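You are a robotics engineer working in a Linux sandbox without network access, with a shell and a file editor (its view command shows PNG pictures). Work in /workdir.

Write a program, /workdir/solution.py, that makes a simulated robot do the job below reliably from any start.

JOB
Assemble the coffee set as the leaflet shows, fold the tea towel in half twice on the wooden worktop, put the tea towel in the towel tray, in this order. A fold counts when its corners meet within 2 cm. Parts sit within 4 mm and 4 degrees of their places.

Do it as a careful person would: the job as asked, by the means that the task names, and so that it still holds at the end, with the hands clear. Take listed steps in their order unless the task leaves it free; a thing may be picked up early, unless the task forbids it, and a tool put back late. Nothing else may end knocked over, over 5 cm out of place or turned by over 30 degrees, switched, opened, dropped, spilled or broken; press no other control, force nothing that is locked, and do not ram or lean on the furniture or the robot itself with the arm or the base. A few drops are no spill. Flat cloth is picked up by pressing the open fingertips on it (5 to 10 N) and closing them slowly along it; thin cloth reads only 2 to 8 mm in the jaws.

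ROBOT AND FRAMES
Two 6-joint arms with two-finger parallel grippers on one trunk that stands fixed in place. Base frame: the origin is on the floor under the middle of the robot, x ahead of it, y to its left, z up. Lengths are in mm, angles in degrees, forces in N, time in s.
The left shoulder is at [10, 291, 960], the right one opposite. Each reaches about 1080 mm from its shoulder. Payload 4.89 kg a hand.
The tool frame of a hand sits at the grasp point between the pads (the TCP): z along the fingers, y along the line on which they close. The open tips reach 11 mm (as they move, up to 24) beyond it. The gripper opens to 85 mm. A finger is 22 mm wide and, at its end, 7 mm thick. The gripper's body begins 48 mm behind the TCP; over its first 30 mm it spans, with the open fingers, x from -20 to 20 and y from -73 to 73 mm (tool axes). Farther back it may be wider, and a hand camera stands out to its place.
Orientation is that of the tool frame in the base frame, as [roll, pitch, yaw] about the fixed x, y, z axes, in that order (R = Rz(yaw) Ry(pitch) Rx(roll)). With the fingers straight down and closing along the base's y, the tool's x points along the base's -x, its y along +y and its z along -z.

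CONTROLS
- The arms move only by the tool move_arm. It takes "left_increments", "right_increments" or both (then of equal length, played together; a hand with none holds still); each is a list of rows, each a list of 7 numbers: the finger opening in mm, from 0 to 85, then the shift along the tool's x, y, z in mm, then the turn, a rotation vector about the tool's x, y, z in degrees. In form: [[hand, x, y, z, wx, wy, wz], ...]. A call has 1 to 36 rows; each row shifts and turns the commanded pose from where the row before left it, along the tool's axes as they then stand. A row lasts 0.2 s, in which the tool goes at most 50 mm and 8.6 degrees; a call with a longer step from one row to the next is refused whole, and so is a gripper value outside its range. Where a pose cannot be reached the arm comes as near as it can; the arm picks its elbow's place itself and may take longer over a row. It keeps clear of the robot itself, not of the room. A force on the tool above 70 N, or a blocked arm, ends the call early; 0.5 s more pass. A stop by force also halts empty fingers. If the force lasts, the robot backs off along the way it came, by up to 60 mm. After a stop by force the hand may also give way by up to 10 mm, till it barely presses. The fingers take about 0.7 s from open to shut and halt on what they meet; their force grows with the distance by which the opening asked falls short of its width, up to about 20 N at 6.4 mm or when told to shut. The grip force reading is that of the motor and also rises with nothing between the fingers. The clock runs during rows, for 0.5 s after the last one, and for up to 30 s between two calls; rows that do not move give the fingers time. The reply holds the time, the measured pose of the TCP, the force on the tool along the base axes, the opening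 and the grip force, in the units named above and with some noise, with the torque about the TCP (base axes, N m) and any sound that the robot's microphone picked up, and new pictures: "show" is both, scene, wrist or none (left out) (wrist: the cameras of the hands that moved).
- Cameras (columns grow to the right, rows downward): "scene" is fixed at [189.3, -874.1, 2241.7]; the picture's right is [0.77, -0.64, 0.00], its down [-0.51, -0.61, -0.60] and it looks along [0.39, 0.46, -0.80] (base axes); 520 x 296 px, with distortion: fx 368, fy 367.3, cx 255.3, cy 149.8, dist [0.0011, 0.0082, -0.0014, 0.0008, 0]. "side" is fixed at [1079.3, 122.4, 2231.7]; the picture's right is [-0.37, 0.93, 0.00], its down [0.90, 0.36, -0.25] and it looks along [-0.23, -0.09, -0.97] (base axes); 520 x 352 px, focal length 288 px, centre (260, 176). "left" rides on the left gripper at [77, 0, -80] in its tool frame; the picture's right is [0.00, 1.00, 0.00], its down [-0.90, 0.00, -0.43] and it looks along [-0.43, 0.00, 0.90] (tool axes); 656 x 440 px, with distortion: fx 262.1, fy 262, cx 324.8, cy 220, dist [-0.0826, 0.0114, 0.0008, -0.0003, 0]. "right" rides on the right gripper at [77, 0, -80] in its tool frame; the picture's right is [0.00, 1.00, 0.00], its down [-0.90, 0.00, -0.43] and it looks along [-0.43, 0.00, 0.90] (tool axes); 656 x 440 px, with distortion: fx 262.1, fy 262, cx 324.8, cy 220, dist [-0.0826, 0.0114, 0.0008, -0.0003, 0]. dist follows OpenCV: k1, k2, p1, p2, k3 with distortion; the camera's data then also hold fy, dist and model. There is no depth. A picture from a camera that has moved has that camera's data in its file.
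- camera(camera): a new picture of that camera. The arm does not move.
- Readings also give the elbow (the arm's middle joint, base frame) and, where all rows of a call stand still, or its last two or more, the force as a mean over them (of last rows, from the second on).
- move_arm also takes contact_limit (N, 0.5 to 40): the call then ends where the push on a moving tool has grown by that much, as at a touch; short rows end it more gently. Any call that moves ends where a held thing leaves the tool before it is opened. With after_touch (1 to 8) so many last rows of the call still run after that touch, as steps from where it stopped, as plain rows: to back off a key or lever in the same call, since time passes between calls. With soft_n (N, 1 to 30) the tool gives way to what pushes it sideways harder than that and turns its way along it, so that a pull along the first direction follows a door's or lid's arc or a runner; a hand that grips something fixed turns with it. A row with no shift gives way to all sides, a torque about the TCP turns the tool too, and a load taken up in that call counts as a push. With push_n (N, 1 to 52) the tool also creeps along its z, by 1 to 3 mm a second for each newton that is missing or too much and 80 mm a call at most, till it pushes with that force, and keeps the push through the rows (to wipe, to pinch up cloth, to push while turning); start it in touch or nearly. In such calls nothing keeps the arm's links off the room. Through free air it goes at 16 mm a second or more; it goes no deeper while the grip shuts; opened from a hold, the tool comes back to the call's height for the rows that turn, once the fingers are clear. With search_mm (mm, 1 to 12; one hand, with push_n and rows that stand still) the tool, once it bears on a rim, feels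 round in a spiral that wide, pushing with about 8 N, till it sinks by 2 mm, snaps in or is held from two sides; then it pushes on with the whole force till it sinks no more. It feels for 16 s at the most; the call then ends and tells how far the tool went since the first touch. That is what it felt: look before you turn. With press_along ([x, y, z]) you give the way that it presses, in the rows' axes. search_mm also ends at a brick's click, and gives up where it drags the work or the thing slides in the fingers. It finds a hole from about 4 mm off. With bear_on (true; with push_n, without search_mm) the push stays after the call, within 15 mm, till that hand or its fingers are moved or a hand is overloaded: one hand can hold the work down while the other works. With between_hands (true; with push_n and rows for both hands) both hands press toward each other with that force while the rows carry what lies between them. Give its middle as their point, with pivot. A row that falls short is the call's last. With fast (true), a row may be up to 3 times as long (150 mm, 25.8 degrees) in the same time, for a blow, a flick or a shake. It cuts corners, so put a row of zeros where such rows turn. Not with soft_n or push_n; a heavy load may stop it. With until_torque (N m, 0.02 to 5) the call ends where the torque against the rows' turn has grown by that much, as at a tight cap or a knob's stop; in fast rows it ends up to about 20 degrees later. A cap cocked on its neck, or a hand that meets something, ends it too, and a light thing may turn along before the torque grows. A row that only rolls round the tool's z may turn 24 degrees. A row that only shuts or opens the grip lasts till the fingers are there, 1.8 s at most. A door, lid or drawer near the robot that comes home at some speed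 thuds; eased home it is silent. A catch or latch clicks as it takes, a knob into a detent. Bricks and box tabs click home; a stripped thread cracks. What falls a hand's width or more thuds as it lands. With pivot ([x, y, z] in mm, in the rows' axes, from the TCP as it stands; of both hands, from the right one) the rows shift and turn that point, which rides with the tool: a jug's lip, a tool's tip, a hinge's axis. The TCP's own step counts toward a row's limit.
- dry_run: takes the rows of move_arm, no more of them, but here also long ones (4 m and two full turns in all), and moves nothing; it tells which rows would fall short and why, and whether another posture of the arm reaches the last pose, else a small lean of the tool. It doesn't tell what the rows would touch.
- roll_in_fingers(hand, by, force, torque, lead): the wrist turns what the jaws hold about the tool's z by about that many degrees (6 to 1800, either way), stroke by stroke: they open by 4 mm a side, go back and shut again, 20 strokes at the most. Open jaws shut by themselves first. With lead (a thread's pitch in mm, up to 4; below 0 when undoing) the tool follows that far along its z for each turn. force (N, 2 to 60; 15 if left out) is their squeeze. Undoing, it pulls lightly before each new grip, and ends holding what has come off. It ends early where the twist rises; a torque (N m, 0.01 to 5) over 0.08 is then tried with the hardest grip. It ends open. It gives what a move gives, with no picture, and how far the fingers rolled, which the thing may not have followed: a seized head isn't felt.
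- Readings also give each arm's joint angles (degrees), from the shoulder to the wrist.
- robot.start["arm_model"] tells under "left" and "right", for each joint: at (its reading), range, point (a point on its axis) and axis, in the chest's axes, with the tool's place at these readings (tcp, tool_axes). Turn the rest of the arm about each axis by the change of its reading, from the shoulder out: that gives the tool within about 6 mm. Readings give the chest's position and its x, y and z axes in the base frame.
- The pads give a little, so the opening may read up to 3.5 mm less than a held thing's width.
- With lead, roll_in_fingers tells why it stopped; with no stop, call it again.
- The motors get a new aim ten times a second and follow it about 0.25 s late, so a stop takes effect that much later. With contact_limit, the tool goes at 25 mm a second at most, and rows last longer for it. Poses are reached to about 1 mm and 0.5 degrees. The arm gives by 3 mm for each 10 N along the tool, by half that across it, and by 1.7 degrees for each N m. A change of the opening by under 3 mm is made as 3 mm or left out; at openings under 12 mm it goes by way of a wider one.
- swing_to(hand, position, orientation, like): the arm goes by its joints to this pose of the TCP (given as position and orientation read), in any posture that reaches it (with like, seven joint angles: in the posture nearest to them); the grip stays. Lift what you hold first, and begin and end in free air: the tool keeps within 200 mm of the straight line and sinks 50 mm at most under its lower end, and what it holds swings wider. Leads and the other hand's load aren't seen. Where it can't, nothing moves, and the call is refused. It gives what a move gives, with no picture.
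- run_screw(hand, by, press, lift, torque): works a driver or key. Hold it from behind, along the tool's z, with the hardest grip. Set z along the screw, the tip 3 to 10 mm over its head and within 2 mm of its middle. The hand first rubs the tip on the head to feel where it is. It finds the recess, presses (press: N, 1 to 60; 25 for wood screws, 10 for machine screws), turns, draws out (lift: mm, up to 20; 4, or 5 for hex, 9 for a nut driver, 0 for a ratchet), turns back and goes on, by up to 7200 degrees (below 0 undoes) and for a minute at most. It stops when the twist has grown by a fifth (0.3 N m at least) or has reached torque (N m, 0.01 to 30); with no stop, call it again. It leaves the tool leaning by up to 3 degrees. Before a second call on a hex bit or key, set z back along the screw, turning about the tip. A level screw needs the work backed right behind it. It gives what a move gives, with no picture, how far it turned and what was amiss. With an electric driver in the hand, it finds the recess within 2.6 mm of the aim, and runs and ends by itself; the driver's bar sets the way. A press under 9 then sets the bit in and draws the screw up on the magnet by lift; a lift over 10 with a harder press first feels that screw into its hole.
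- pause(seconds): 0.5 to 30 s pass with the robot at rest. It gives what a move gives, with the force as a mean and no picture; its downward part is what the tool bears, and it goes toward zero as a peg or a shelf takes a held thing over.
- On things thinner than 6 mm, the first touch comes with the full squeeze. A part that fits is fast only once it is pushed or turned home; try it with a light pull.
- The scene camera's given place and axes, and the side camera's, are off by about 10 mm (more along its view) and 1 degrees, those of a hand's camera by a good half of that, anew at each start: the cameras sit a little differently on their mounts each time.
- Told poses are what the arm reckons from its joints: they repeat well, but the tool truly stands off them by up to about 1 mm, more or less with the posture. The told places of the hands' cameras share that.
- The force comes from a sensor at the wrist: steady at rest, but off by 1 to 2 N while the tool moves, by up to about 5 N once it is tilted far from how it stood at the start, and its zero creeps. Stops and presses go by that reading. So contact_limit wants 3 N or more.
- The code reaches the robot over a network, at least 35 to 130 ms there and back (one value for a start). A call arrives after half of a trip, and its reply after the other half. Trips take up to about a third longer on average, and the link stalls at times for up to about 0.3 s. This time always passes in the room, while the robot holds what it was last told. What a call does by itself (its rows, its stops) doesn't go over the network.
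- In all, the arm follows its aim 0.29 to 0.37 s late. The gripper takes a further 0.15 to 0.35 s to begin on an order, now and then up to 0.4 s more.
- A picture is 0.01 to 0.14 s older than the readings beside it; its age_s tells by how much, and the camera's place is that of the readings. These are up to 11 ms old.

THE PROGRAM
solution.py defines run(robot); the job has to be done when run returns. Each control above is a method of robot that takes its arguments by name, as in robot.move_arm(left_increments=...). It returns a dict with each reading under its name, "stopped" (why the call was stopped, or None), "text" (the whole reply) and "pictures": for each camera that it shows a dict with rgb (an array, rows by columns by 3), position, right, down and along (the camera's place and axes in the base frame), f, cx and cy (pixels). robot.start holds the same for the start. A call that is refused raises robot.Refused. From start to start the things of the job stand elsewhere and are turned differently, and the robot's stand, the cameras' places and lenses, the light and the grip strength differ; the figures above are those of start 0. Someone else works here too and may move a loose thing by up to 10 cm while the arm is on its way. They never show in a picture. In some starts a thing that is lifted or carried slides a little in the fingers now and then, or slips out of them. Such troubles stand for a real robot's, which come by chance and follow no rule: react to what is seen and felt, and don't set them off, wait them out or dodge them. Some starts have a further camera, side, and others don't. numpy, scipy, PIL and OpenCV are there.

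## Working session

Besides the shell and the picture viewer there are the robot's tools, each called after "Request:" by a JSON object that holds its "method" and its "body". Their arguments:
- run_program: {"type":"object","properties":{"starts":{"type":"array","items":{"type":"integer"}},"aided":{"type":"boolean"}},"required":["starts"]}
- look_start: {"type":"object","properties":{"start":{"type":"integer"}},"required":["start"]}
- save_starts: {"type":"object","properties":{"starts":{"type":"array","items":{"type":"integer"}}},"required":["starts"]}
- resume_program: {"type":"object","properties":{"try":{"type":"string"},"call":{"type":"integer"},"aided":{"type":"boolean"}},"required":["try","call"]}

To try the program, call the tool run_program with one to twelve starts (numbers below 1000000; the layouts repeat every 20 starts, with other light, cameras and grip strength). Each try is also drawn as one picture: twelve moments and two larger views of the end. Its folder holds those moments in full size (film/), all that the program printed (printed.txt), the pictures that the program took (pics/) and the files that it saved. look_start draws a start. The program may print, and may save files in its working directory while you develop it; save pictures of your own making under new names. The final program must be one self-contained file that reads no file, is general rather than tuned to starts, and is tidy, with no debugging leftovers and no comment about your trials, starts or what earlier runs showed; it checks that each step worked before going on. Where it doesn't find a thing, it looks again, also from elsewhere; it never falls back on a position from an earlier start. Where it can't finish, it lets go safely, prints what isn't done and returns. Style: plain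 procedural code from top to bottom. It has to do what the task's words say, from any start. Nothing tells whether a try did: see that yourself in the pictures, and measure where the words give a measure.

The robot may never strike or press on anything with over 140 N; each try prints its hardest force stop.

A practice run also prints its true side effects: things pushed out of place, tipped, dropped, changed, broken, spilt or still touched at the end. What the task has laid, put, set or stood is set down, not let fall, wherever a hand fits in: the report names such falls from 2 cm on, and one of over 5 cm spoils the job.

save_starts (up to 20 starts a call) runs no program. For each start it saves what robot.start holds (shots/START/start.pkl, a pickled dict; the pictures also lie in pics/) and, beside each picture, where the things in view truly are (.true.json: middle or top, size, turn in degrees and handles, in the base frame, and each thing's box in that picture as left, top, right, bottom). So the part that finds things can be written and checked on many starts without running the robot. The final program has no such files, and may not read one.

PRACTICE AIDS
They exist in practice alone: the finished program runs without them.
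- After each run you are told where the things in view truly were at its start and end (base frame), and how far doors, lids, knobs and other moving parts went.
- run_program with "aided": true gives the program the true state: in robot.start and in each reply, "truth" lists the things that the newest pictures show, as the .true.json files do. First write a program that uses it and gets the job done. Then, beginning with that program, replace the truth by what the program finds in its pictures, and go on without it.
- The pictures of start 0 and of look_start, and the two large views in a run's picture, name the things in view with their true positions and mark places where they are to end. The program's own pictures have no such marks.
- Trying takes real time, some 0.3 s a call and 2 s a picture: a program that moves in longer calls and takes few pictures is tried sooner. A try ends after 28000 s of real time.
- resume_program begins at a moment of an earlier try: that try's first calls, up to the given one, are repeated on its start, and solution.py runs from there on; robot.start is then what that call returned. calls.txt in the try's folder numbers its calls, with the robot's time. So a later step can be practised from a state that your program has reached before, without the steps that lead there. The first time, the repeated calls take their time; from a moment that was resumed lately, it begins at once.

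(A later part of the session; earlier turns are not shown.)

```bash
cd /workdir; cat lib0.py
```

```text
import numpy as np, cv2, pickle, time
from scipy.spatial.transform import Rotation as Ro, Slerp
np.set_printoptions(precision=1, suppress=True, linewidth=200)
S = {}
DOWN = np.diag([-1.0, 1.0, -1.0])
def V(*a): return np.array(a, float)
def Rz(a): return Ro.from_euler('z', a, degrees=True).as_matrix()
def Ry(a): return Ro.from_euler('y', a, degrees=True).as_matrix()
def Rx(a): return Ro.from_euler('x', a, degrees=True).as_matrix()
def ori(yaw=0, tilt=0, roll=0):
    # tilt>0: fingers point toward heading; roll>0: fingers point to the left of it
    return Rz(yaw) @ Rx(roll) @ Ry(-tilt) @ DOWN
def pose(hand):
    r = S['r']
    return np.array(r[hand+'_position'], float), Ro.from_euler('xyz', r[hand+'_orientation'], degrees=True).as_matrix()
def keep(r):
    S['r'] = {**S.get('r', {}), **r}
    for t in r.get('truth') or []: S.setdefault('T', {})[t['name']] = t
    return r
def stretch(hand, p, R):
    side = 1 if hand == 'left' else -1
    W = p - 242*R[:,2] - V(60, 420*side, 960)
    d = np.hypot(W[0], W[1])
    b = np.arctan2(W[1], W[0]) + side*np.arcsin(134/d)
    u = V(np.cos(b), np.sin(b), 0); a = V(-np.sin(b), np.cos(b), 0)
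    v = np.cross(R[:,2], a); v /= np.linalg.norm(v)
    w = W - 100*v
    return np.hypot(w@u, w[2])
def line(p, R, q, Q, step=45, turn=8, n=None):
    q = np.array(q, float)
    rv = Ro.from_matrix(R.T @ Q).as_rotvec(degrees=True)
    n = n or max(1, int(np.ceil(max(np.linalg.norm(q-p)/step, np.linalg.norm(rv)/turn))))
    return [(p+(q-p)*k/n, R @ Ro.from_rotvec(rv*k/n, degrees=True).as_matrix()) for k in range(1, n+1)]
def play(paths, grips={}, **kw):
    n = max(len(w) for w in paths.values())
    G = {}
    for h in paths:
        paths[h] = list(paths[h]) + [paths[h][-1]]*(n-len(paths[h]))
        g = grips.get(h, S.setdefault('g'+h, 85))
        G[h] = list(g)+[g[-1]]*(n-len(g)) if np.ndim(g) else [g]*n
        S['g'+h] = G[h][-1]
    for i in range(0, n, 36):
        args = {}
        for h, w in paths.items():
            p, R = pose(h); rows = []
            for (q, Q), g in zip(w[i:i+36], G[h][i:i+36]):
                rows.append([float(g), *map(float, R.T@(q-p)), *map(float, Ro.from_matrix(R.T@Q).as_rotvec(degrees=True))])
                p, R = q, Q
            args[h+'_increments'] = rows
        k = dict(kw)
        if i+36 < n: k.pop('show', None)
        r = keep(S['robot'].move_arm(**args, **k))
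        if r['stopped']:
            print('stopped:', r['stopped']); break
    return r
def go(hand, q, Q=None, grip=None, step=45, turn=8, hold=0, **kw):
    p, R = pose(hand)
    w = line(p, R, q, R if Q is None else Q, step, turn)
    return play({hand: w+[w[-1]]*hold}, {} if grip is None else {hand: grip}, **kw)
def go2(t, grip=None, step=45, turn=8, hold=0, **kw):
    n = max(len(line(*pose(h), *t[h], step, turn)) for h in t)
    P = {h: line(*pose(h), *t[h], n=n) for h in t}
    return play({h: w+[w[-1]]*hold for h, w in P.items()}, {} if grip is None else {h: grip for h in t}, **kw)
def still(hands, grips, **kw):
    if isinstance(hands, str): hands = [hands]
    return play({h: [pose(h)]*len(grips) for h in hands}, {h: list(grips) for h in hands}, **kw)
def init(robot):
    S.clear(); S['robot'] = robot; keep(robot.start)
def cam_to(hand, campos, yaw, tilt, **kw):
    Q = ori(yaw, tilt)
    return go(hand, np.array(campos) - Q @ np.array([77,0,-80.]), Q, **kw)
def truth():
    return S['T']
def snap(*cams):
    for c in cams: r = keep(S['robot'].camera(camera=c))
    return r
def st(tag, *hands):
    r = S['r']
    for h in hands or ('left', 'right'):
        print(tag, 't', r['t'], h, r[h+'_position'], r[h+'_orientation'], 'F', r[h+'_force'], 'w', r[h+'_grip_width'], r[h+'_grasp_force'])
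def towel(tag=''):
    t = truth()['tea towel']
    c = np.array(t['own_corners'])
    print(tag, 'towel', c.astype(int).tolist(), 'top', t['top_z'], 'open', t['lies_open'], 'd01 %.0f d32 %.0f d03 %.0f d12 %.0f d02 %.0f d13 %.0f' % tuple(np.linalg.norm(c[a]-c[b]) for a, b in [(0,1),(3,2),(0,3),(1,2),(0,2),(1,3)]))
    return c
import os, re
def start_no():
    m = re.search(r'start(\d+)', os.getcwd())
    print('cwd', os.getcwd())
    return int(m.group(1)) if m else -1
import builtins
def print(*a, **k):
    with open('log.txt', 'a') as f: builtins.print(*a, file=f, **k)
def start_no():
    m = re.search(r'start(\d+)', os.getcwd())
    return int(m.group(1)) if m else -1
def towel(tag=''):
    t = truth()['tea towel']
    c = np.array(t['own_corners'])
    print(tag, 'towel', str(c.astype(int).tolist()).replace(', ', ','), 'top', t['top_z'], 'open', t['lies_open'], 'd01 %.0f d32 %.0f d03 %.0f d12 %.0f d02 %.0f d13 %.0f' % tuple(np.linalg.norm(c[a]-c[b]) for a, b in [(0,1),(3,2),(0,3),(1,2),(0,2),(1,3)]))
    return c
def pinch(H, opening, push=7, show='none'):
    still(H, [opening]*3, push_n=push)
    r = still(H, [opening*0.75, opening*0.5, opening*0.27, 0, 0], push_n=push, show=show); st('pinch', *H)
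    return r
def pinch(H, opening, push=7, show='none', n=8):
    still(H, [opening]*3, push_n=push)
    g = list(np.linspace(opening, 0, n+1))[1:] + [0]*4
    P = {}
    for h in H:
        p, R = pose(h)
        P[h] = [(p + R[:,0]*0.15*(-1)**k, R) for k in range(len(g))]
    r = play(P, {h: g for h in H}, push_n=push, show=show); st('pinch', *H)
    return r
def fold1(depth=22, opening=36, inset=16, far=772, dy=0):
    c = towel()
    H = ('left', 'right')
    Q = {'left': ori(90), 'right': ori(-90)}
    dx = depth - opening/2
    a = {'right': c[0]+V(dx, inset, 0), 'left': c[3]+V(dx, -inset, 0)}
    go2({h: (a[h]+V(0,0,150), Q[h]) for h in H}, grip=opening)
    go2({h: (a[h]+V(0,0,28), Q[h]) for h in H})
    pinch(H, opening)
    a = {h: pose(h)[0] for h in H}
    D = far - (c[1,0]+c[2,0])/2 + 20
    play({h: line(a[h], Q[h], a[h]+V(0,0,25), Q[h], 15) + line(a[h]+V(0,0,25), Q[h], a[h]+V(D,dy,30), Q[h], 25) for h in H}, show='wrist'); c = towel('drag')
    a = {h: pose(h)[0]*V(1,1,0)+V(0,0,911) for h in H}
    b = {'right': c[1]+V(-30, inset, 0), 'left': c[2]+V(-19, -inset, 0)}
    def arc(h, s, hi=105):
        t = np.pi*s
        m = (a[h]+b[h])/2; e = (b[h]-a[h])/2
        return (m - e*np.cos(t) + V(0,0,30+hi*np.sin(t)), Q[h])
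    play({h: [arc(h, s) for s in np.linspace(0.12, 0.98, 18)] for h in H})
    still(H, [30])
    go2({h: (pose(h)[0]+V(15,0,100), Q[h]) for h in H}, step=20)
def towel(tag=''):
    t = truth()['tea towel']
    c = np.array(t['own_corners'])
    d = {f'{a}{b}': np.linalg.norm((c[a]-c[b])[:2]) for a, b in [(0,1),(3,2),(0,3),(1,2),(0,2),(1,3)]}
    rel = ' '.join('c%d(%+d,%+d,%d)' % (k, *(c[k]-c[1])[:2], c[k][2]-910) for k in (0, 3, 2))
    if d['03'] > 300: rel = 'c0(%+d,%+d,%d) c3-c2(%+d,%+d,%d) c2(%d,%d)' % (*(c[0]-c[1])[:2], c[0][2]-910, *(c[3]-c[2])[:2], c[3][2]-910, *c[2][:2])
    print('#', tag, 'c1(%d,%d,%d)' % (*c[1][:2], c[1][2]-910), rel, 'top', int(t['top_z']-910), 'max %.0f' % (max(d.values()) if d['03'] < 300 else max(d['01'], d['32'])))
    return c
def fold1(depth=22, opening=36, inset=16, far=772, dy=0, bias=0, rel=(37, 14)):
    c = towel()
    H = ('left', 'right')
    Q = {'left': ori(90), 'right': ori(-90)}
    dx = depth - opening/2
    a = {'right': c[0]+V(dx, inset, 0), 'left': c[3]+V(dx, -inset, 0)}
    go2({h: (a[h]+V(0,0,150), Q[h]) for h in H}, grip=opening)
    go2({h: (a[h]+V(0,0,28), Q[h]) for h in H})
    pinch(H, opening)
    a = {h: pose(h)[0] for h in H}
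    D = far - (c[1,0]+c[2,0])/2 + 20
    play({h: line(a[h], Q[h], a[h]+V(0,0,25), Q[h], 15) + line(a[h]+V(0,0,25), Q[h], a[h]+V(D,dy,30), Q[h], 25) for h in H}, show='wrist'); c = towel('drag')
    a = {h: pose(h)[0]*V(1,1,0)+V(0,0,911) for h in H}
    b = {'right': c[1]+V(-rel[0], inset-bias, 0), 'left': c[2]+V(-rel[1], -inset-bias, 0)}
    def arc(h, s, hi=105):
        t = np.pi*s
        m = (a[h]+b[h])/2; e = (b[h]-a[h])/2
        return (m - e*np.cos(t) + V(0,0,30+hi*np.sin(t)), Q[h])
    play({h: [arc(h, s) for s in np.linspace(0.12, 0.98, 18)] for h in H})
    still(H, [30])
    go2({h: (pose(h)[0]+V(15,0,100), Q[h]) for h in H}, step=20)
def fold2(d2=30, o2=42, tA=36, psi=0, push=7, roll=0, rel=32, hi=140, gxl=20):
    go2({'left': (V(740,260,1080), ori()), 'right': (V(600,-30,1080), ori(0, tA))}, grip=o2, show='wrist'); c = towel('fold1')
    H = ['left', 'right']
    gx = {'left': gxl, 'right': 128}
    def tip(h, p, r=0):
        Q = Rx(-r) @ (ori(psi, tA) if h == 'right' else ori(-psi))
        return p - Q[:,2]*24 + V(0, 0, 6 if h == 'right' else 0), Q
    e = (c[2]+c[3])/2
    a = {h: V(e[0]-gx[h], c[3][1]-(d2-o2/2), 911) for h in H}
    go2({h: tip(h, a[h]+V(0,0,80)) for h in H})
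    go2({h: tip(h, a[h]+V(0,0,6)) for h in H})
    off = c[2][1]-c[3][1]
    pinch(H, o2, push=push, show='wrist'); c = towel('pinch2')
    e = (c[0]+c[1])/2
    b = {h: V(e[0]-gx[h], c[1][1]+rel+off, 917) for h in H}
    def arc(h, s):
        t = np.pi*s
        m = (a[h]+b[h])/2; e = (b[h]-a[h])/2
        return tip(h, m - e*np.cos(t) + V(0,0,8+hi*np.sin(t)), roll*s)
    play({h: [arc(h, s) for s in np.linspace(0.02, 0.98, 30)] for h in H}, show='wrist'); towel('down2')
    still(H, [36])
    go2({h: (pose(h)[0]+V(0,-15,100), pose(h)[1]) for h in H}, step=20)
    go2({'right': (V(500,-230,1100), ori()), 'left': (V(730,-20,1070), ori())}, grip=56, show='wrist'); c = towel('fold2')
    return c
def spine_pinch(c, o3=56, d3=36, gx=72, push=7):
    e = (c[0]+c[1])/2
    sp = V(e[0]-gx, c[1][1]+193, 911)
    go('left', sp+V(0,o3/2-d3,100), ori(), grip=o3)
    go('left', sp+V(0,o3/2-d3,32), ori())
    pinch(['left'], o3, push=push, show='wrist'); return towel('pinch3')
def tray():
    t = truth()['towel tray']; return np.array(t.get('top', t.get('centre')))*V(1,1,0), (t['yaw']+45) % 90 - 45
def poly(hand, pts, step=20):
    p, R = pose(hand); w = []
    for q, Q in pts:
        w += line(p, R, q, Q, step, 5); p, R = q, Q
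    return w
def pinch(H, opening, push=7, show='none', n=6, shut=0):
    still(H, [opening]*3, push_n=push)
    g = list(np.linspace(opening, shut, n+1))[1:] + [shut]*4
    P = {}
    for h in H:
        p, R = pose(h)
        P[h] = [(p + R[:,0]*0.15*(-1)**k, R) for k in range(len(g))]
    r = play(P, {h: g for h in H}, push_n=push, show=show); st('pinch', *H)
    return r
def fold2(d2=30, gap=10, tA=36, psi=0, push=7, roll=0, rel=0, hi=140, gxl=20, gxr=128, shut=0, zend=917, out=(0,-15,100), opn=36):
    go2({'left': (V(740,260,1080), ori()), 'right': (V(600,-30,1080), ori(0, tA))}, grip=44, show='wrist'); c = towel('fold1')
    H = ['left', 'right']
    gx = {'left': gxl, 'right': gxr}
    off = c[2][1]-c[3][1]
    o2 = d2+off+gap
    def tip(h, p, r=0):
        Q = Rx(-r) @ (ori(psi, tA) if h == 'right' else ori(-psi))
        return p - Q[:,2]*24 + V(0, 0, 6 if h == 'right' else 0), Q
    e = (c[2]+c[3])/2
    a = {h: V(e[0]-gx[h], c[3][1]-(d2-o2/2), 911) for h in H}
    a['right'][1] += off/2
    go2({h: tip(h, a[h]+V(0,0,80)) for h in H}, grip=o2)
    go2({h: tip(h, a[h]+V(0,0,6)) for h in H})
    pinch(H, o2, push=push, show='wrist', shut=shut); c = towel('pinch2')
    e = (c[0]+c[1])/2
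    b = {h: V(e[0]-gx[h], c[1][1]+30+rel, zend) for h in H}
    def arc(h, s):
        t = np.pi*s
        m = (a[h]+b[h])/2; e = (b[h]-a[h])/2
        return tip(h, m - e*np.cos(t) + V(0,0,8+hi*np.sin(t)), roll*s)
    play({h: [arc(h, s) for s in np.linspace(0.02, 0.98, 30)] for h in H}, show='wrist'); towel('down2')
    still(H, [opn], show='wrist')
    go2({h: (pose(h)[0]+V(*out), pose(h)[1]) for h in H}, step=20)
    go2({'right': (V(500,-230,1100), ori()), 'left': (V(730,-20,1070), ori())}, grip=56, show='wrist'); c = towel('fold2')
    return c
def low_transfer(h=130):
    tr, yaw = tray()
    p, Q = pose('left')
    T = lambda x, y, z: tr + Rz(yaw) @ V(x, y, 0) + V(0, 0, 934+z)
    Q1 = ori(yaw)
    play({'left': poly('left', [(p+V(0,20,35), Q), (T(0,-230,h*0.7), Q1), (T(0,-150,h), Q1), (T(0,-40,h), Q1)])}, show='both'); towel('rim')
    play({'left': poly('left', [(T(0,50,(h+30)/2), Q1), (T(0,97,22), Q1)], 12)}, show='both'); towel('laid')
    still(['left'], [24])
    go('left', pose('left')[0]+V(0,0,120), step=20)
    go('left', V(tr[0]+30, tr[1], 1080), ori(), grip=85, show='wrist'); towel('end')
def midfold(o=56, gx=72, push=7, off=0, top=225, slope=1.0, drag=40, opn=30, xt=None):
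    go2({'left': (V(740,100,1080), ori()), 'right': (V(500,-300,1100), ori())}, grip=o, show='wrist'); c = towel('fold1')
    e = c.mean(0)
    m = V(e[0]-gx, e[1]+off, 934)
    Q = ori()
    go('left', m+V(0,0,12), Q)
    pinch(['left'], o, push=push, show='wrist'); towel('pinch2')
    x = m[0] if xt is None else xt
    y1 = m[1]+175                     # where the spine ends
    y0 = y1 - drag - 190 - 10
    play({'left': poly('left', [(m+V(0,0,150), Q), (V(x, y0-30, 934+top), Q)], 20)+[(V(x, y0-30, 934+top), Q)]*3}, show='both'); towel('hang')
    pts = [(V(x, y0, 934+200), Q), (V(x, y0+100*slope, 934+115), Q), (V(x, y0+185, 934+40), Q), (V(x, y1, 934+18), Q)]
    play({'left': poly('left', pts, 12)}, show='wrist'); towel('down2')
    still(['left'], [opn])
    go('left', pose('left')[0]+V(0,0,60), step=15)
    go('left', V(x+40, y1-100, 1070), grip=56, show='wrist')
    return towel('fold2'), V(x, y1, 911)
def spine_pinch2(p, o3=56, d3=36, push=7):
    go('left', p+V(0,o3/2-d3,100), ori(), grip=o3)
    go('left', p+V(0,o3/2-d3,34), ori())
    pinch(['left'], o3, push=push, show='wrist'); return towel('pinch3')
def low_transfer2(h=130):
    tr, yaw = tray()
    p, Q = pose('left')
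    T = lambda x, y, z: tr + Rz(yaw) @ V(x, y, 0) + V(0, 0, 934+z)
    Q1 = ori(yaw)
    play({'left': poly('left', [(p+V(0,0,30), Q), (T(0,-170,h), Q1), (T(0,-40,h), Q1)], 15)}, show='wrist'); towel('rim')
    play({'left': poly('left', [(T(0,50,(h+30)/2), Q1), (T(0,97,22), Q1)], 12)}, show='wrist'); towel('laid')
    still(['left'], [24])
    go('left', pose('left')[0]+V(0,0,120), step=20)
    go('left', V(tr[0]+30, tr[1], 1080), ori(), grip=85, show='wrist'); towel('end')
def tipq(p, Q):
    # TCP for a fingertip corner at p
    t = np.degrees(np.arccos(-Q[2,2]))
    return p - Q[:,2]*24 + V(0, 0, 11*np.sin(np.radians(t))), Q
def midfold2(o=56, gl=20, gr=128, push=8, off=0, top=208, drag=50, opn=30, tl=8, tr=42, zend=14, hands=2):
    H = ['left', 'right'][:hands]
    Q = {'left': ori(0, tl), 'right': ori(0, tr)}
    c = towel()
    xo = c[:,0].mean(); yc = c[:,1].mean()
    go2({'left': (V(xo-20,yc,1080), Q['left']), 'right': (V(xo-170,yc-250,1080), Q['right'])}, grip=o, show='wrist'); c = towel('fold1')
    e = c.mean(0)
    x = {'left': e[0]-gl, 'right': e[0]-gr}
    at = lambda y, z: {h: tipq(V(x[h], y, 910+z), Q[h]) for h in H}
    y = e[1]+off
    go2(at(y, 90)); go2(at(y, 10))
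    pinch(H, o, push=push, show='wrist'); towel('pinch2')
    y1 = min(e[1]+185, 300)
    y0 = y1 - drag - 190
    def run(pts, step, **kw):
        P = {h: [] for h in H}
        for (ya, za), (yb, zb) in zip(pts, pts[1:]):
            n = int(np.hypot(yb-ya, zb-za)//step)+1
            for k in range(1, n+1):
                a = at(ya+(yb-ya)*k/n, za+(zb-za)*k/n)
                for h in H: P[h].append(a[h])
        play(P, **kw)
    run([(y, 0), (y, 110), (y0-10, top), (y0-10, top), (y0-10, top)], 20, show='wrist'); towel('hang'); st('hang', *H)
    run([(y0-10, top), (y0+5, 190), (y0+100, 110), (y0+180, 35), (y0+200, zend), (y1, zend)], 12, show='wrist'); towel('down2')
    still(H, [opn])
    go2(at(y1, 90), step=15)
    go2({'left': (V(e[0]-35, y1-100, 1070), ori()), 'right': (V(500,-250,1100), ori())}, grip=56, show='wrist')
    return towel('fold2'), V(e[0]-72, y1, 911)
def low_transfer3(h=130, side=35):
    tr, yaw = tray()
    p, Q = pose('left')
    T = lambda x, y, z: tr + Rz(yaw) @ V(x, y, 0) + V(0, 0, 934+z)
    u = Rz(yaw).T @ (p-tr)
    x = np.clip(u[0], -side, side)
    Q1 = ori(yaw)
    play({'left': poly('left', [(p+V(0,0,30), Q), (T((x+u[0])/2,u[1]-30,h), Q1), (T(x,max(u[1]-10, -190),h), Q1), (T(x,-40,h), Q1)], 15)}, show='wrist'); towel('rim')
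    play({'left': poly('left', [(T(x,50,(h+30)/2), Q1), (T(x,97,22), Q1)], 12)}, show='wrist'); towel('laid')
    still(['left'], [24])
    go('left', pose('left')[0]+V(0,0,120), step=20)
    go('left', V(tr[0], tr[1], 1070), ori(), grip=85, show='wrist'); towel('end')
def edge_x(): return truth()['wooden worktop']['top'][0]-298
def settle(H, opening, push=8):
    for _ in range(4):
        r = still(H, [opening]*4, push_n=push)
        if all(r[h+'_force'][2] > push-3 for h in H): break
    return r
def pinchd(H, opening, push=8, show='none', n=6, shift=None):
    settle(H, opening, push)
    g = list(np.linspace(opening, 0, n+1))[1:] + [0]*4
    P = {}
    for h in H:
        p, R = pose(h)
        s = V(0,0,0) if shift is None else shift
        P[h] = [(p + s*(opening-g[k])/2 + R[:,0]*0.15*(-1)**k, R) for k in range(len(g))]
    r = play(P, {h: g for h in H}, push_n=push, show=show); st('pinch', *H)
    return r
def tow2(tag):
    t = truth()['tea towel']
    c = np.array(t['own_corners'])
    d = {f'{a}{b}': np.linalg.norm((c[a]-c[b])[:2]) for a, b in [(0,1),(3,2),(0,3),(1,2),(0,2),(1,3)]}
    f = lambda a, b: '(%+d,%+d,%d)' % (*(c[a]-c[b])[:2], c[a][2]-910)
    if d['03'] > 300: rel = 'c1%s c3(%d,%d,%d) c2-c3%s' % (f(1,0), c[3][0]-edge_x(), c[3][1], c[3][2]-910, f(2,3))
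    else: rel = ' '.join('c%d%s' % (k, f(k,0)) for k in (1, 2, 3))
    print('#', tag, 'c0(%d,%d,%d)' % (c[0][0]-edge_x(), c[0][1], c[0][2]-910), rel, 'top', int(t['top_z']-910), 'max %.0f' % (max(d.values()) if d['03'] < 300 else max(d['01'], d['32'])))
    return c
def lean(hand, p, yaw, lim=800):
    side = 1 if hand == 'right' else -1
    for t in range(0, 40, 2):
        Q = Rx(side*t) @ ori(yaw)
        if stretch(hand, tipq(p, Q)[0], Q) < lim: break
    return Q
def dragF(ov, yR):
    c = tow2('start')
    H = ('left', 'right'); Q = {'left': ori(90), 'right': ori(-90)}
    a = {'right': c[0]+V(30,30,0), 'left': c[3]+V(30,-30,0)}
    go2({h: (a[h]+V(0,0,150), Q[h]) for h in H}, grip=0)
    go2({h: (a[h]+V(0,0,27), Q[h]) for h in H}, step=30)
    settle(H, 0, 6)
    d = {'right': V(edge_x()-ov-c[0][0], yR-c[0][1], 0), 'left': V(edge_x()-ov-c[3][0], yR-c[0][1], 0)}
    n = int(np.linalg.norm(d['left'])/12)+1
    play({h: line(*pose(h), pose(h)[0]+d[h], Q[h], n=n) for h in H}, push_n=6); st('drag')
    go2({h: (pose(h)[0]+V(0,0,70), Q[h]) for h in H}, show='wrist', grip=0)
    return tow2('drag')
def fold1F(c, depth=22, opening=36, inset=16, rel=25, bias=0):
    H = ('left', 'right')
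    dx = depth - opening/2
    a = {'right': c[1]+V(-dx, inset, 0), 'left': c[2]+V(-dx, -inset, 0)}
    Q = {'left': lean('left', a['left']+V(0,0,30), 90), 'right': lean('right', a['right']+V(0,0,30), -90)}
    go2({h: tipq(a[h]+V(-40,0,50), Q[h]) for h in H}, grip=opening)
    go2({h: tipq(a[h]+V(0,0,3), Q[h]) for h in H}, step=20)
    pinchd(H, opening, show='wrist'); c = tow2('pinch1')
    b = {'right': c[0]*V(1,1,0)+V(rel, inset-bias, 911), 'left': c[3]*V(1,1,0)+V(rel, -inset-bias, 911)}
    def arc(h, s, hi=105):
        t = np.pi*s
        m = (a[h]+b[h])/2; e = (b[h]-a[h])/2
        Qe = ori(90 if h == 'left' else -90)
        return tipq(m - e*np.cos(t) + V(0,0,7+hi*np.sin(t)), line(V(0,0,0), Q[h], V(0,0,0), Qe, n=100)[int(99*max(0, 2*s-1))][1])
    play({h: [arc(h, s) for s in np.linspace(0.04, 0.98, 22)] for h in H})
    still(H, [30])
    go2({h: (pose(h)[0]+V(-15,0,100), pose(h)[1]) for h in H}, step=20, show='wrist')
    return tow2('fold1')
def fold2F(c, tilt=70, ins=14, sd=16, yaw=180, hi=125, rel=0, zr=934, gap=2, sins=16):
    E = edge_x()
    H = ['left', 'right']
    QR = lambda s: ori(0, tilt) @ Rz(-90+180*s)
    QL = lambda s: ori(-90+yaw*s)
    yl = min(c[2][1], c[3][1])
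    aR = V(E-gap, yl-ins, 914)
    z = QR(0)[:,2]
    so = sd+14
    sx = (c[2][0]+c[3][0])/2+151
    aL = V(sx-sd+so/2, yl-sins+3, 911)
    R = lambda p, s=0: (p-24*QR(s)[:,2], QR(s))
    go2({'left': (aL+V(0,0,130), QL(0)), 'right': R(aR+V(-70,-150,90))}, grip=46); st('pre')
    go('right', *R(aR-z*45), show='wrist'); st('pre', 'right')
    go('right', *R(aR), step=10, contact_limit=6, show='wrist'); st('in', 'right')
    still(['right'], [34, 22, 12, 0, 0, 0], show='wrist'); st('pinch', 'right'); c = tow2('face')
    go('left', aL+V(0,0,50), grip=so); go('left', aL+V(0,0,28), step=12, show='wrist')
    pinchd(['left'], so, show='wrist', shift=V(-1,0,0)); c = tow2('spine')
    a = {'left': pose('left')[0]*V(1,1,0)+V(0,0,911), 'right': aR}
    yr = (c[0][1]+c[1][1])/2; yl = (c[2][1]+c[3][1])/2
    dx = (c[0][0]+c[1][0]-c[2][0]-c[3][0])/2
    b = {'left': V(a['left'][0]+dx, yr+(yl-a['left'][1])+rel, 926), 'right': V(aR[0]+dx, yr+(yl-aR[1])+rel, zr)}
    def arc(h, s):
        t = np.pi*s
        m = (a[h]+b[h])/2; e = (b[h]-a[h])/2
        p = m - e*np.cos(t) + V(0,0,hi*np.sin(t))
        return R(p, s) if h == 'right' else (p+V(0,0,24), QL(s))
    play({h: [arc(h, s) for s in np.linspace(0.02, 0.5, 17)] for h in H}, show='both'); st('mid'); tow2('mid')
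    play({h: [arc(h, s) for s in np.linspace(0.53, 1, 17)] for h in H}, show='wrist'); st('down'); c = tow2('down2')
    still(['left'], [26]); go('left', pose('left')[0]+V(0,0,110), step=20)
    still(['right'], [16]); go('right', pose('right')[0]-z*50, step=10, show='wrist')
    go2({'right': (V(450,-250,1050), ori(0,30)), 'left': (V(E+80,yr+90,1070), ori())}, grip=50, show='wrist')
    return tow2('fold2')
def att(tx=0, ty=0, spin=0):
    return Ro.from_rotvec([ty, -tx, 0], degrees=True).as_matrix() @ Rz(spin) @ DOWN
def unatt(R):
    z = R[:,2]; h = np.hypot(z[0], z[1]); t = np.degrees(np.arctan2(h, -z[2]))
    tx, ty = (t*z[0]/h, t*z[1]/h) if h > 1e-9 else (0, 0)
    M = Ro.from_rotvec([ty, -tx, 0], degrees=True).as_matrix().T @ R @ DOWN
    return V(tx, ty, np.degrees(np.arctan2(M[1,0], M[0,0])))
def line(p, R, q, Q, step=45, turn=8, n=None):
    q = np.array(q, float); a, b = unatt(R), unatt(Q)
    n = n or max(1, int(np.ceil(max(np.linalg.norm(q-p)/step, (np.linalg.norm((b-a)[:2])+abs((b-a)[2]))/turn))))
    return [(p+(q-p)*k/n, att(*(a+(b-a)*k/n))) for k in range(1, n+1)]
def edge_x(): return truth()['wooden worktop']['top'][0]-315
def fold2F(c, tilt=70, ins=14, sd=16, yaw=180, hi=125, rel=0, zr=934, gap=4, sins=16, asym=1, zl=926):
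    E = edge_x()
    H = ['left', 'right']
    QR = lambda s: att(tilt, 0, 90-180*s)
    QL = lambda s: att(0, 0, -90+yaw*s)
    yl = min(c[2][1], c[3][1])
    aR = V(E-gap, yl-ins, 913)
    z = QR(0)[:,2]
    so = sd+14
    sx = (c[2][0]+c[3][0])/2+143
    aL = V(sx-sd+so/2, yl-sins+3, 911)
    R = lambda p, s=0: (p-24*QR(s)[:,2], QR(s))
    go2({'left': (aL+V(0,0,130), QL(0)), 'right': R(aR+V(-70,-150,90))}, grip=46)
    go('right', *R(aR-z*45), show='wrist')
    go('right', *R(aR), step=10, contact_limit=6, show='wrist'); st('in', 'right')
    still(['right'], [34, 22, 12, 0, 0, 0], show='wrist'); st('pinch', 'right'); c = tow2('face')
    go('left', aL+V(0,0,50), grip=so); go('left', aL+V(0,0,28), step=12, show='wrist')
    pinchd(['left'], so, show='wrist', shift=V(-asym,0,0)); c = tow2('spine')
    a = {'left': pose('left')[0]*V(1,1,0)+V(0,0,911), 'right': pose('right')[0]+24*z}
    yr = (c[0][1]+c[1][1])/2; yl = (c[2][1]+c[3][1])/2
    dx = (c[0][0]+c[1][0]-c[2][0]-c[3][0])/2
    b = {h: V(a[h][0]+dx, yr+(yl-a[h][1])+rel, zl if h == 'left' else zr) for h in H}
    def arc(h, s):
        t = np.pi*s
        m = (a[h]+b[h])/2; e = (b[h]-a[h])/2
        p = m - e*np.cos(t) + V(0,0,hi*np.sin(t))
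        return R(p, s) if h == 'right' else (p+V(0,0,24), QL(s))
    play({h: [arc(h, s) for s in np.linspace(0.02, 1, 34)] for h in H}, show='wrist'); st('down'); c = tow2('down2')
    still(['right'], [18]); go('right', pose('right')[0]-z*40*V(1,1,0), step=8, show='wrist'); tow2('out')
    still(['left'], [26]); go('left', pose('left')[0]+V(0,0,110), step=20)
    go2({'right': (V(450,-250,1050), ori(0,30)), 'left': (V(E+80,yr+90,1070), ori())}, grip=50, show='wrist')
    return tow2('fold2')
def transferF(c, h=130, o3=44, d3=26, side=35, full=0):
    m = c.mean(0)
    p = V(m[0]+72, m[1]+190, 911)
    go('left', p+V(0,o3/2-d3,100), ori(), grip=o3)
    go('left', p+V(0,o3/2-d3,30), ori(), step=15, show='wrist')
    pinchd(['left'], o3, show='wrist'); tow2('pinch3')
    tr, yaw = tray()
    p, Q = pose('left')
    T = lambda x, y, z: tr + Rz(yaw) @ V(x, y, 0) + V(0, 0, 934+z)
    u = Rz(yaw).T @ (p-tr)
    x = np.clip(u[0], -side, side)
    Q1 = ori(yaw)
    if full: pts = [(p+V(0,0,30), Q), (p+V(0,-60,215), Q), (T(x,u[1]-60,215), Q1), (T(x,u[1]-20,h), Q1), (T(x,-40,h), Q1)]
    else:
        hd = -np.degrees(np.arctan2(x-u[0], 200))
        pts = [(p+V(0,0,30), Q), (T(u[0]+0.3*(x-u[0]),u[1],h), ori(hd/2)), (T(x,u[1]+90,h), ori(hd/2)), (T(x,max(u[1]+140,-130),h), Q1), (T(x,-40,h), Q1)]
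    play({'left': poly('left', pts, 15)}, show='wrist'); tow2('rim')
    play({'left': poly('left', [(T(x,50,(h+30)/2), Q1), (T(x,97,22), Q1)], 12)}, show='wrist'); tow2('laid')
    still(['left'], [24])
    go('left', pose('left')[0]+V(0,0,120), step=20)
    go('left', V(tr[0], tr[1], 1070), ori(), grip=85, show='wrist'); tow2('end')
```

```bash
cd /workdir; cat show.sh; ls runs | tail -20; for d in runs/016_*; do echo $d; grep '^#' $d/log.txt; done; for d in runs/015_start86; do echo $d; cat $d/log.txt; done
```

```text
#!/bin/bash
# usage: show.sh prefix pattern
for d in $(ls -d /workdir/runs/$1_start* | sort -t't' -k3 -n); do echo "== $(basename $d) $(grep variant $d/log.txt)  w: $(grep '^pinch t' $d/log.txt | awk '{printf "%s ",$(NF-1)}')"; grep -E "^# ($2)|stopped" $d/log.txt; done
014_start106
014_start26
014_start46
014_start6
014_start66
014_start86
015_start106
015_start26
015_start46
015_start6
015_start66
015_start86
016_start106
016_start126
016_start146
016_start26
016_start46
016_start6
016_start66
016_start86
runs/016_start106
# variant 5 25 70 22 90 1 100 0
# start c0(137,-104,1) c1(+301,-3,1) c3(146,298,1) c2-c3(+301,-2,1) top 3 max 301
# drag c0(-11,-111,-32) c1(+277,+4,1) c3(-16,290,-31) c2-c3(+281,+7,1) top 3 max 281
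# pinch1 c0(-15,-112,-11) c1(+277,+7,1) c3(-18,291,-7) c2-c3(+280,+3,1) top 11 max 280
# fold1 c0(-14,-111,-13) c1(-6,+6,2) c3(-16,290,-13) c2-c3(-7,+2,-2) top 16 max 8
# face c0(-15,-109,-16) c1(-6,+6,-2) c3(-12,288,4) c2-c3(-8,-3,10) top 16 max 9
# spine c0(-14,-107,-14) c1(-7,+6,0) c3(-12,288,4) c2-c3(-8,-3,10) top 15 max 9
# down2 c0(-16,-105,-15) c1(-7,+5,1) c2(-6,+1,29) c3(+5,-4,25) top 33 max 15
# out c0(-14,-106,-17) c1(-8,+6,-6) c2(+2,-27,-10) c3(+11,-18,11) top 29 max 34
# fold2 c0(-14,-106,-17) c1(-8,+6,-7) c2(+2,-27,-11) c3(+7,-19,5) top 41 max 34
# pinch3 c0(-14,-88,-17) c1(-9,+5,-7) c2(+2,-28,-11) c3(+4,-19,3) top 43 max 35
# rim c0(92,279,1) c1(-3,+6,11) c2(+3,-28,1) c3(+8,-17,10) top 115 max 35
# laid c0(90,384,5) c1(-6,+12,13) c2(+1,-25,5) c3(+3,-11,22) top 38 max 38
# end c0(90,383,5) c1(-6,+13,13) c2(+1,-25,5) c3(+2,-10,21) top 29 max 39
runs/016_start126
# variant 6 15 70 26 180 1 160 0
# start c0(137,-104,1) c1(+301,-3,1) c3(146,298,1) c2-c3(+301,-2,1) top 3 max 301
# drag c0(-13,-111,-24) c1(+286,+5,1) c3(-19,291,-22) c2-c3(+289,+6,1) top 3 max 289
# pinch1 c0(-11,-113,-3) c1(+280,+8,1) c3(-15,290,-2) c2-c3(+281,+5,1) top 10 max 281
# fold1 c0(-13,-112,-4) c1(+1,+6,9) c3(-15,290,-4) c2-c3(-1,+2,8) top 16 max 6
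# face c0(-13,-112,-4) c1(+1,+6,9) c3(-14,290,6) c2-c3(-6,+2,9) top 16 max 6
# spine c0(-12,-111,-3) c1(+2,+7,10) c3(-14,290,7) c2-c3(-6,+2,9) top 16 max 7
# down2 c0(-12,-111,-5) c1(+0,+7,7) c2(-1,+4,29) c3(+6,+1,28) top 30 max 8
# out c0(-8,-113,-3) c1(-2,+6,8) c2(+10,-25,1) c3(+7,-15,3) top 26 max 33
# fold2 c0(-8,-113,-3) c1(-3,+6,8) c2(+6,-24,0) c3(+1,-14,3) top 24 max 31
# pinch3 c0(-7,-97,-2) c1(-3,+6,9) c2(+6,-24,0) c3(+1,-14,3) top 24 max 31
# rim c0(98,376,5) c1(+1,+2,13) c2(-5,-51,6) c3(-12,-55,24) top 180 max 58
# laid c0(92,399,5) c1(+10,+14,11) c2(+6,-34,5) c3(+0,-22,9) top 42 max 48
# end c0(91,399,5) c1(+10,+14,11) c2(+7,-33,5) c3(+1,-21,9) top 41 max 47
runs/016_start146
# variant 7 18 75 12 180 0 130 0
# start c0(137,-104,1) c1(+301,-3,1) c3(146,298,1) c2-c3(+301,-2,1) top 3 max 301
# drag c0(-14,-111,-26) c1(+284,+5,1) c3(-20,290,-26) c2-c3(+287,+7,1) top 3 max 287
# pinch1 c0(-14,-112,-5) c1(+280,+8,1) c3(-17,290,-5) c2-c3(+281,+5,1) top 11 max 281
# fold1 c0(-14,-111,-8) c1(-1,+5,6) c3(-15,290,-10) c2-c3(-5,+2,2) top 16 max 5
# face c0(-14,-111,-9) c1(-1,+5,6) c3(-16,286,5) c2-c3(-11,+6,9) top 16 max 13
# spine c0(-14,-107,-6) c1(+1,+6,8) c3(-13,286,5) c2-c3(-12,+6,9) top 16 max 13
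# down2 c0(-12,-110,-6) c1(-1,+6,6) c2(-7,+7,30) c3(+4,+7,27) top 31 max 11
# out c0(-7,-113,-6) c1(-6,+5,5) c2(-4,-14,-2) c3(+3,-13,7) top 29 max 20
# fold2 c0(-8,-113,-6) c1(-6,+5,4) c2(-5,-13,-2) c3(+2,-12,8) top 18 max 19
# pinch3 c0(-9,-93,-6) c1(-5,+5,5) c2(-4,-14,-2) c3(+2,-12,8) top 22 max 19
# rim c0(82,309,1) c1(-2,-1,13) c2(-4,-18,1) c3(+1,-15,10) top 144 max 18
# laid c0(84,394,5) c1(-4,+6,13) c2(-8,-15,7) c3(-2,-6,19) top 40 max 21
# end c0(84,395,5) c1(-4,+6,12) c2(-8,-15,6) c3(-2,-7,18) top 27 max 21
runs/016_start26
# variant 1 20 70 22 180 0 130 0
# start c0(137,-104,1) c1(+301,-3,1) c3(146,298,1) c2-c3(+301,-2,1) top 3 max 301
# drag c0(-12,-111,-28) c1(+281,+7,1) c3(-16,290,-32) c2-c3(+280,+9,1) top 3 max 281
# pinch1 c0(-14,-112,-7) c1(+279,+9,1) c3(-19,290,-8) c2-c3(+280,+7,1) top 11 max 280
# fold1 c0(-13,-112,-9) c1(-4,+6,4) c3(-16,289,-14) c2-c3(-8,+2,-2) top 15 max 8
# face c0(-13,-112,-10) c1(-5,+7,2) c3(-7,289,4) c2-c3(-14,-2,9) top 15 max 14
# spine c0(-13,-111,-12) c1(-6,+7,1) c3(-4,289,4) c2-c3(-14,-2,9) top 15 max 14
# down2 c0(-13,-110,-12) c1(-6,+6,1) c3(-5,281,45) c2-c3(-14,-2,49) top 51 max 14
# out c0(-12,-110,-12) c1(-7,+6,0) c3(-6,291,-16) c2-c3(-17,+1,-13) top 16 max 17
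# fold2 c0(-12,-110,-12) c1(-7,+6,2) c3(-6,291,-17) c2-c3(-17,+1,-14) top 16 max 17
# pinch3 c0(-13,-92,-19) c1(-10,+7,-9) c3(0,309,-10) c2-c3(-17,+3,-6) top 22 max 17
# rim c0(4,350,-167) c1(-20,+10,-158) c2(+88,+112,114) c3(+104,+102,107) top 147 max 154
# laid c0(6,440,-177) c1(-22,+11,-169) c2(+89,+141,33) c3(+88,+141,16) top 40 max 171
# end c0(30,648,-908) c1(-54,-147,-909) c2(-102,-53,-909) c3(-42,+27,-902) top -835 max 174
runs/016_start46
# variant 2 15 80 22 180 1 130 1
# start c0(137,-104,1) c1(+301,-3,1) c3(146,298,1) c2-c3(+301,-2,1) top 3 max 301
# drag c0(-13,-110,-24) c1(+286,+4,1) c3(-19,291,-22) c2-c3(+290,+7,1) top 3 max 290
# pinch1 c0(-11,-112,-3) c1(+280,+8,1) c3(-14,291,-1) c2-c3(+281,+4,1) top 11 max 281
# fold1 c0(-12,-111,-4) c1(-2,+5,7) c3(-13,291,-3) c2-c3(-5,+1,8) top 16 max 5
# face c0(-12,-111,-4) c1(-2,+5,8) c3(-13,291,4) c2-c3(-11,+2,6) top 16 max 11
# spine c0(-11,-109,-2) c1(-1,+5,9) c3(-13,291,4) c2-c3(-11,+2,7) top 16 max 11
# down2 c0(-13,-104,-10) c1(-5,+5,0) c2(-4,-1,26) c3(+8,-4,24) top 29 max 16
# out c0(-12,-104,-10) c1(-7,+5,-1) c2(-2,+0,-1) c3(+5,-12,1) top 22 max 21
# fold2 c0(-12,-104,-10) c1(-7,+5,-2) c2(-3,-1,-3) c3(+3,-12,1) top 26 max 20
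# pinch3 c0(-13,-86,-11) c1(-7,+5,-2) c2(-3,-3,-5) c3(+1,-13,0) top 27 max 20
# rim c0(92,300,1) c1(-4,+0,12) c2(+3,-1,1) c3(-5,-14,12) top 145 max 15
# laid c0(90,383,5) c1(-6,+9,15) c2(+3,-20,5) c3(-9,+1,16) top 39 max 30
# end c0(90,384,5) c1(-6,+8,15) c2(+3,-20,5) c3(-8,+0,15) top 28 max 29
runs/016_start6
# variant 0 15 70 16 180 1 130 0
# start c0(137,-104,1) c1(+301,-3,1) c3(146,298,1) c2-c3(+301,-2,1) top 3 max 301
# drag c0(-14,-111,-23) c1(+287,+6,1) c3(-19,291,-22) c2-c3(+289,+7,1) top 3 max 289
# pinch1 c0(-11,-112,-3) c1(+280,+8,1) c3(-14,290,-1) c2-c3(+281,+6,1) top 11 max 281
# fold1 c0(-12,-112,-3) c1(+3,+6,9) c3(-14,290,-3) c2-c3(-3,+1,9) top 16 max 7
# face c0(-12,-112,-3) c1(+3,+6,10) c3(-13,290,6) c2-c3(-9,+1,9) top 16 max 9
# spine c0(-11,-111,-3) c1(+3,+5,10) c3(-13,290,6) c2-c3(-9,+1,9) top 16 max 9
# down2 c0(-12,-109,-5) c1(+1,+5,8) c2(-3,+3,30) c3(+7,-1,27) top 34 max 11
# out c0(-10,-110,-7) c1(-1,+5,6) c2(+2,-14,2) c3(-3,-4,10) top 20 max 19
# fold2 c0(-10,-110,-7) c1(-2,+5,6) c2(+2,-14,2) c3(-4,-4,10) top 21 max 19
# pinch3 c0(-12,-89,-13) c1(-5,+4,0) c2(-1,-15,-1) c3(-8,-5,5) top 24 max 19
# rim c0(78,315,1) c1(+1,-5,13) c2(+5,-20,1) c3(-2,-14,13) top 145 max 21
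# laid c0(78,394,5) c1(-1,+2,14) c2(+6,-18,5) c3(-1,-5,16) top 37 max 21
# end c0(78,394,5) c1(-1,+2,14) c2(+6,-18,5) c3(-1,-6,16) top 28 max 21
runs/016_start66
# variant 3 12 60 16 180 0 160 0
# start c0(137,-104,1) c1(+301,-3,1) c3(146,298,1) c2-c3(+301,-2,1) top 3 max 301
# drag c0(-17,-111,-17) c1(+294,+6,1) c3(-20,291,-18) c2-c3(+294,+7,1) top 2 max 294
# pinch1 c0(-8,-112,-2) c1(+281,+9,1) c3(-11,291,1) c2-c3(+282,+5,1) top 11 max 282
# fold1 c0(-9,-111,-1) c1(+2,+6,10) c3(-12,291,0) c2-c3(+1,+2,13) top 16 max 6
# face c0(-9,-111,-1) c1(+2,+6,10) c3(-9,291,6) c2-c3(-10,+3,11) top 16 max 10
# spine c0(-9,-108,-1) c1(+2,+5,10) c3(-5,290,6) c2-c3(-8,+3,11) top 16 max 9
# down2 c0(-9,-108,-3) c1(-1,+7,8) c2(-3,+7,31) c3(+6,+3,27) top 32 max 10
# out c0(-6,-109,-2) c1(-4,+6,8) c2(+5,-16,0) c3(+1,-7,8) top 21 max 24
# fold2 c0(-6,-109,-2) c1(-5,+7,7) c2(+4,-16,0) c3(-1,-6,7) top 20 max 25
# pinch3 c0(-6,-92,-1) c1(-4,+7,9) c2(+4,-16,0) c3(-1,-3,10) top 25 max 24
# rim c0(91,365,5) c1(-8,+18,12) c2(-6,-11,5) c3(-11,+2,8) top 177 max 29
# laid c0(89,385,5) c1(-4,+25,15) c2(-1,-8,5) c3(-7,+6,16) top 38 max 33
# end c0(89,385,5) c1(-5,+25,15) c2(-1,-8,5) c3(-7,+5,15) top 30 max 33
runs/016_start86
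# variant 4 20 80 16 0 1 130 1
# start c0(137,-104,1) c1(+301,-3,1) c3(146,298,1) c2-c3(+301,-2,1) top 3 max 301
# drag c0(-10,-110,-33) c1(+275,+3,1) c3(-15,292,-30) c2-c3(+281,+4,1) top 3 max 281
# pinch1 c0(-16,-111,-10) c1(+278,+5,2) c3(-17,291,-7) c2-c3(+280,+3,1) top 11 max 280
# fold1 c0(-14,-111,-14) c1(-6,+7,0) c3(-15,291,-12) c2-c3(-5,+2,1) top 16 max 9
# face c0(-14,-111,-14) c1(-6,+7,0) c3(-18,289,6) c2-c3(-9,+5,8) top 16 max 10
# spine c0(-14,-110,-13) c1(-7,+7,0) c3(-18,289,6) c2-c3(-8,+5,8) top 16 max 10
# down2 c0(-16,-110,-14) c1(-6,+7,0) c2(-6,+4,27) c3(+3,+4,27) top 35 max 9
# out c0(-15,-111,-13) c1(-6,+6,0) c2(+13,-30,0) c3(+20,-25,17) top 27 max 41
# fold2 c0(-15,-111,-15) c1(-6,+7,-5) c2(-5,-27,-10) c3(-2,-27,1) top 19 max 34
# pinch3 c0(-15,-93,-15) c1(-7,+7,-5) c2(-4,-30,-11) c3(-3,-29,0) top 20 max 37
# rim c0(81,316,1) c1(+0,-8,25) c2(+17,-6,2) c3(+8,-38,2) top 145 max 39
# laid c0(80,397,5) c1(-1,+7,15) c2(+8,-46,6) c3(+6,-33,9) top 38 max 54
# end c0(80,397,5) c1(-1,+7,15) c2(+8,-46,6) c3(+6,-33,9) top 24 max 54
runs/015_start86
# variant 4 24 80 16 0
# start c0(120,-104,1) c1(+301,-3,1) c3(129,298,1) c2-c3(+301,-2,1) top 3 max 301
drag t 10.1 left [583.9, 261.0, 934.3] [-179.7, 0.0, -89.7] F [1.7, -0.2, 6.6] w 0.0 20.4
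drag t 10.1 right [583.3, -80.1, 934.5] [-179.9, 0.0, 89.6] F [1.5, -0.2, 5.1] w 0.0 24.8
# drag c0(-34,-111,-12) c1(+297,+4,1) c3(-37,291,-7) c2-c3(+299,+5,1) top 2 max 299
pinch t 19.9 left [850.4, 280.1, 934.1] [-179.7, 0.2, -90.0] F [-1.1, -0.2, 8.6] w 1.9 34.4
pinch t 19.9 right [850.6, -91.0, 934.7] [-179.8, 0.0, 89.6] F [-1.8, 0.9, 8.7] w 1.9 34.9
# pinch1 c0(-22,-111,0) c1(+281,+5,1) c3(-23,291,1) c2-c3(+282,+3,1) top 11 max 282
# fold1 c0(-23,-111,0) c1(+4,+6,13) c3(-23,291,1) c2-c3(+4,+3,13) top 16 max 7
pre t 36.0 left [720.7, 278.3, 1041.7] [-180.0, 0.2, 90.1] F [-0.4, -0.6, -0.2] w 45.9 0.0
pre t 36.0 right [496.2, 126.7, 1008.2] [-100.2, 0.2, -90.0] F [-2.4, 0.9, 1.6] w 45.9 0.0
pre t 37.5 right [521.7, 276.9, 925.3] [-99.9, -0.2, -90.2] F [-2.4, 0.9, 1.7] w 45.9 0.0
stopped: stopped in row 5 (right hand): the force on the tool changed by as much as was asked; the commanded pose now lies on the row's line, as far along as the tool got
in t 40.0 right [558.7, 276.8, 919.6] [-100.0, -0.2, -90.0] F [-4.2, 0.9, 2.5] w 45.9 0.0
pinch t 48.2 right [553.1, 277.8, 917.3] [-100.7, -0.1, -89.9] F [-15.7, -0.5, 0.3] w 7.3 14.9
# face c0(-23,-111,0) c1(+5,+6,13) c3(-23,291,1) c2-c3(+2,+3,8) top 16 max 8
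pinch t 55.4 left [706.6, 278.1, 934.9] [179.9, 0.2, 90.1] F [0.3, -0.3, 8.9] w 1.6 34.6
# spine c0(-20,-106,1) c1(+6,+6,14) c3(-18,295,2) c2-c3(-3,+3,9) top 16 max 8
mid t 59.6 left [707.9, 95.7, 1063.3] [-180.0, 0.3, 90.1] F [0.2, 0.2, -0.1] w 1.1 34.9
mid t 59.6 right [572.0, 95.9, 1056.1] [-179.8, 80.9, -179.8] F [-2.4, 0.9, 1.5] w 2.4 34.8
# mid c0(-20,-106,1) c1(+5,+6,13) c2(+18,+197,163) c3(+23,+202,161) top 163 max 203
down t 63.7 left [708.3, -83.5, 949.6] [179.9, -0.2, 90.1] F [0.2, -0.2, 0.2] w 1.1 34.4
down t 63.7 right [568.6, -83.3, 937.7] [100.0, 0.0, 90.0] F [-2.3, 1.1, 1.6] w 2.4 34.7
# down2 c0(-20,-106,0) c1(+5,+6,11) c2(+11,+3,25) c3(+18,+2,26) top 35 max 18
# fold2 c0(-23,-106,-2) c1(+3,+7,10) c2(+1,-4,9) c3(+5,+0,15) top 31 max 11
```

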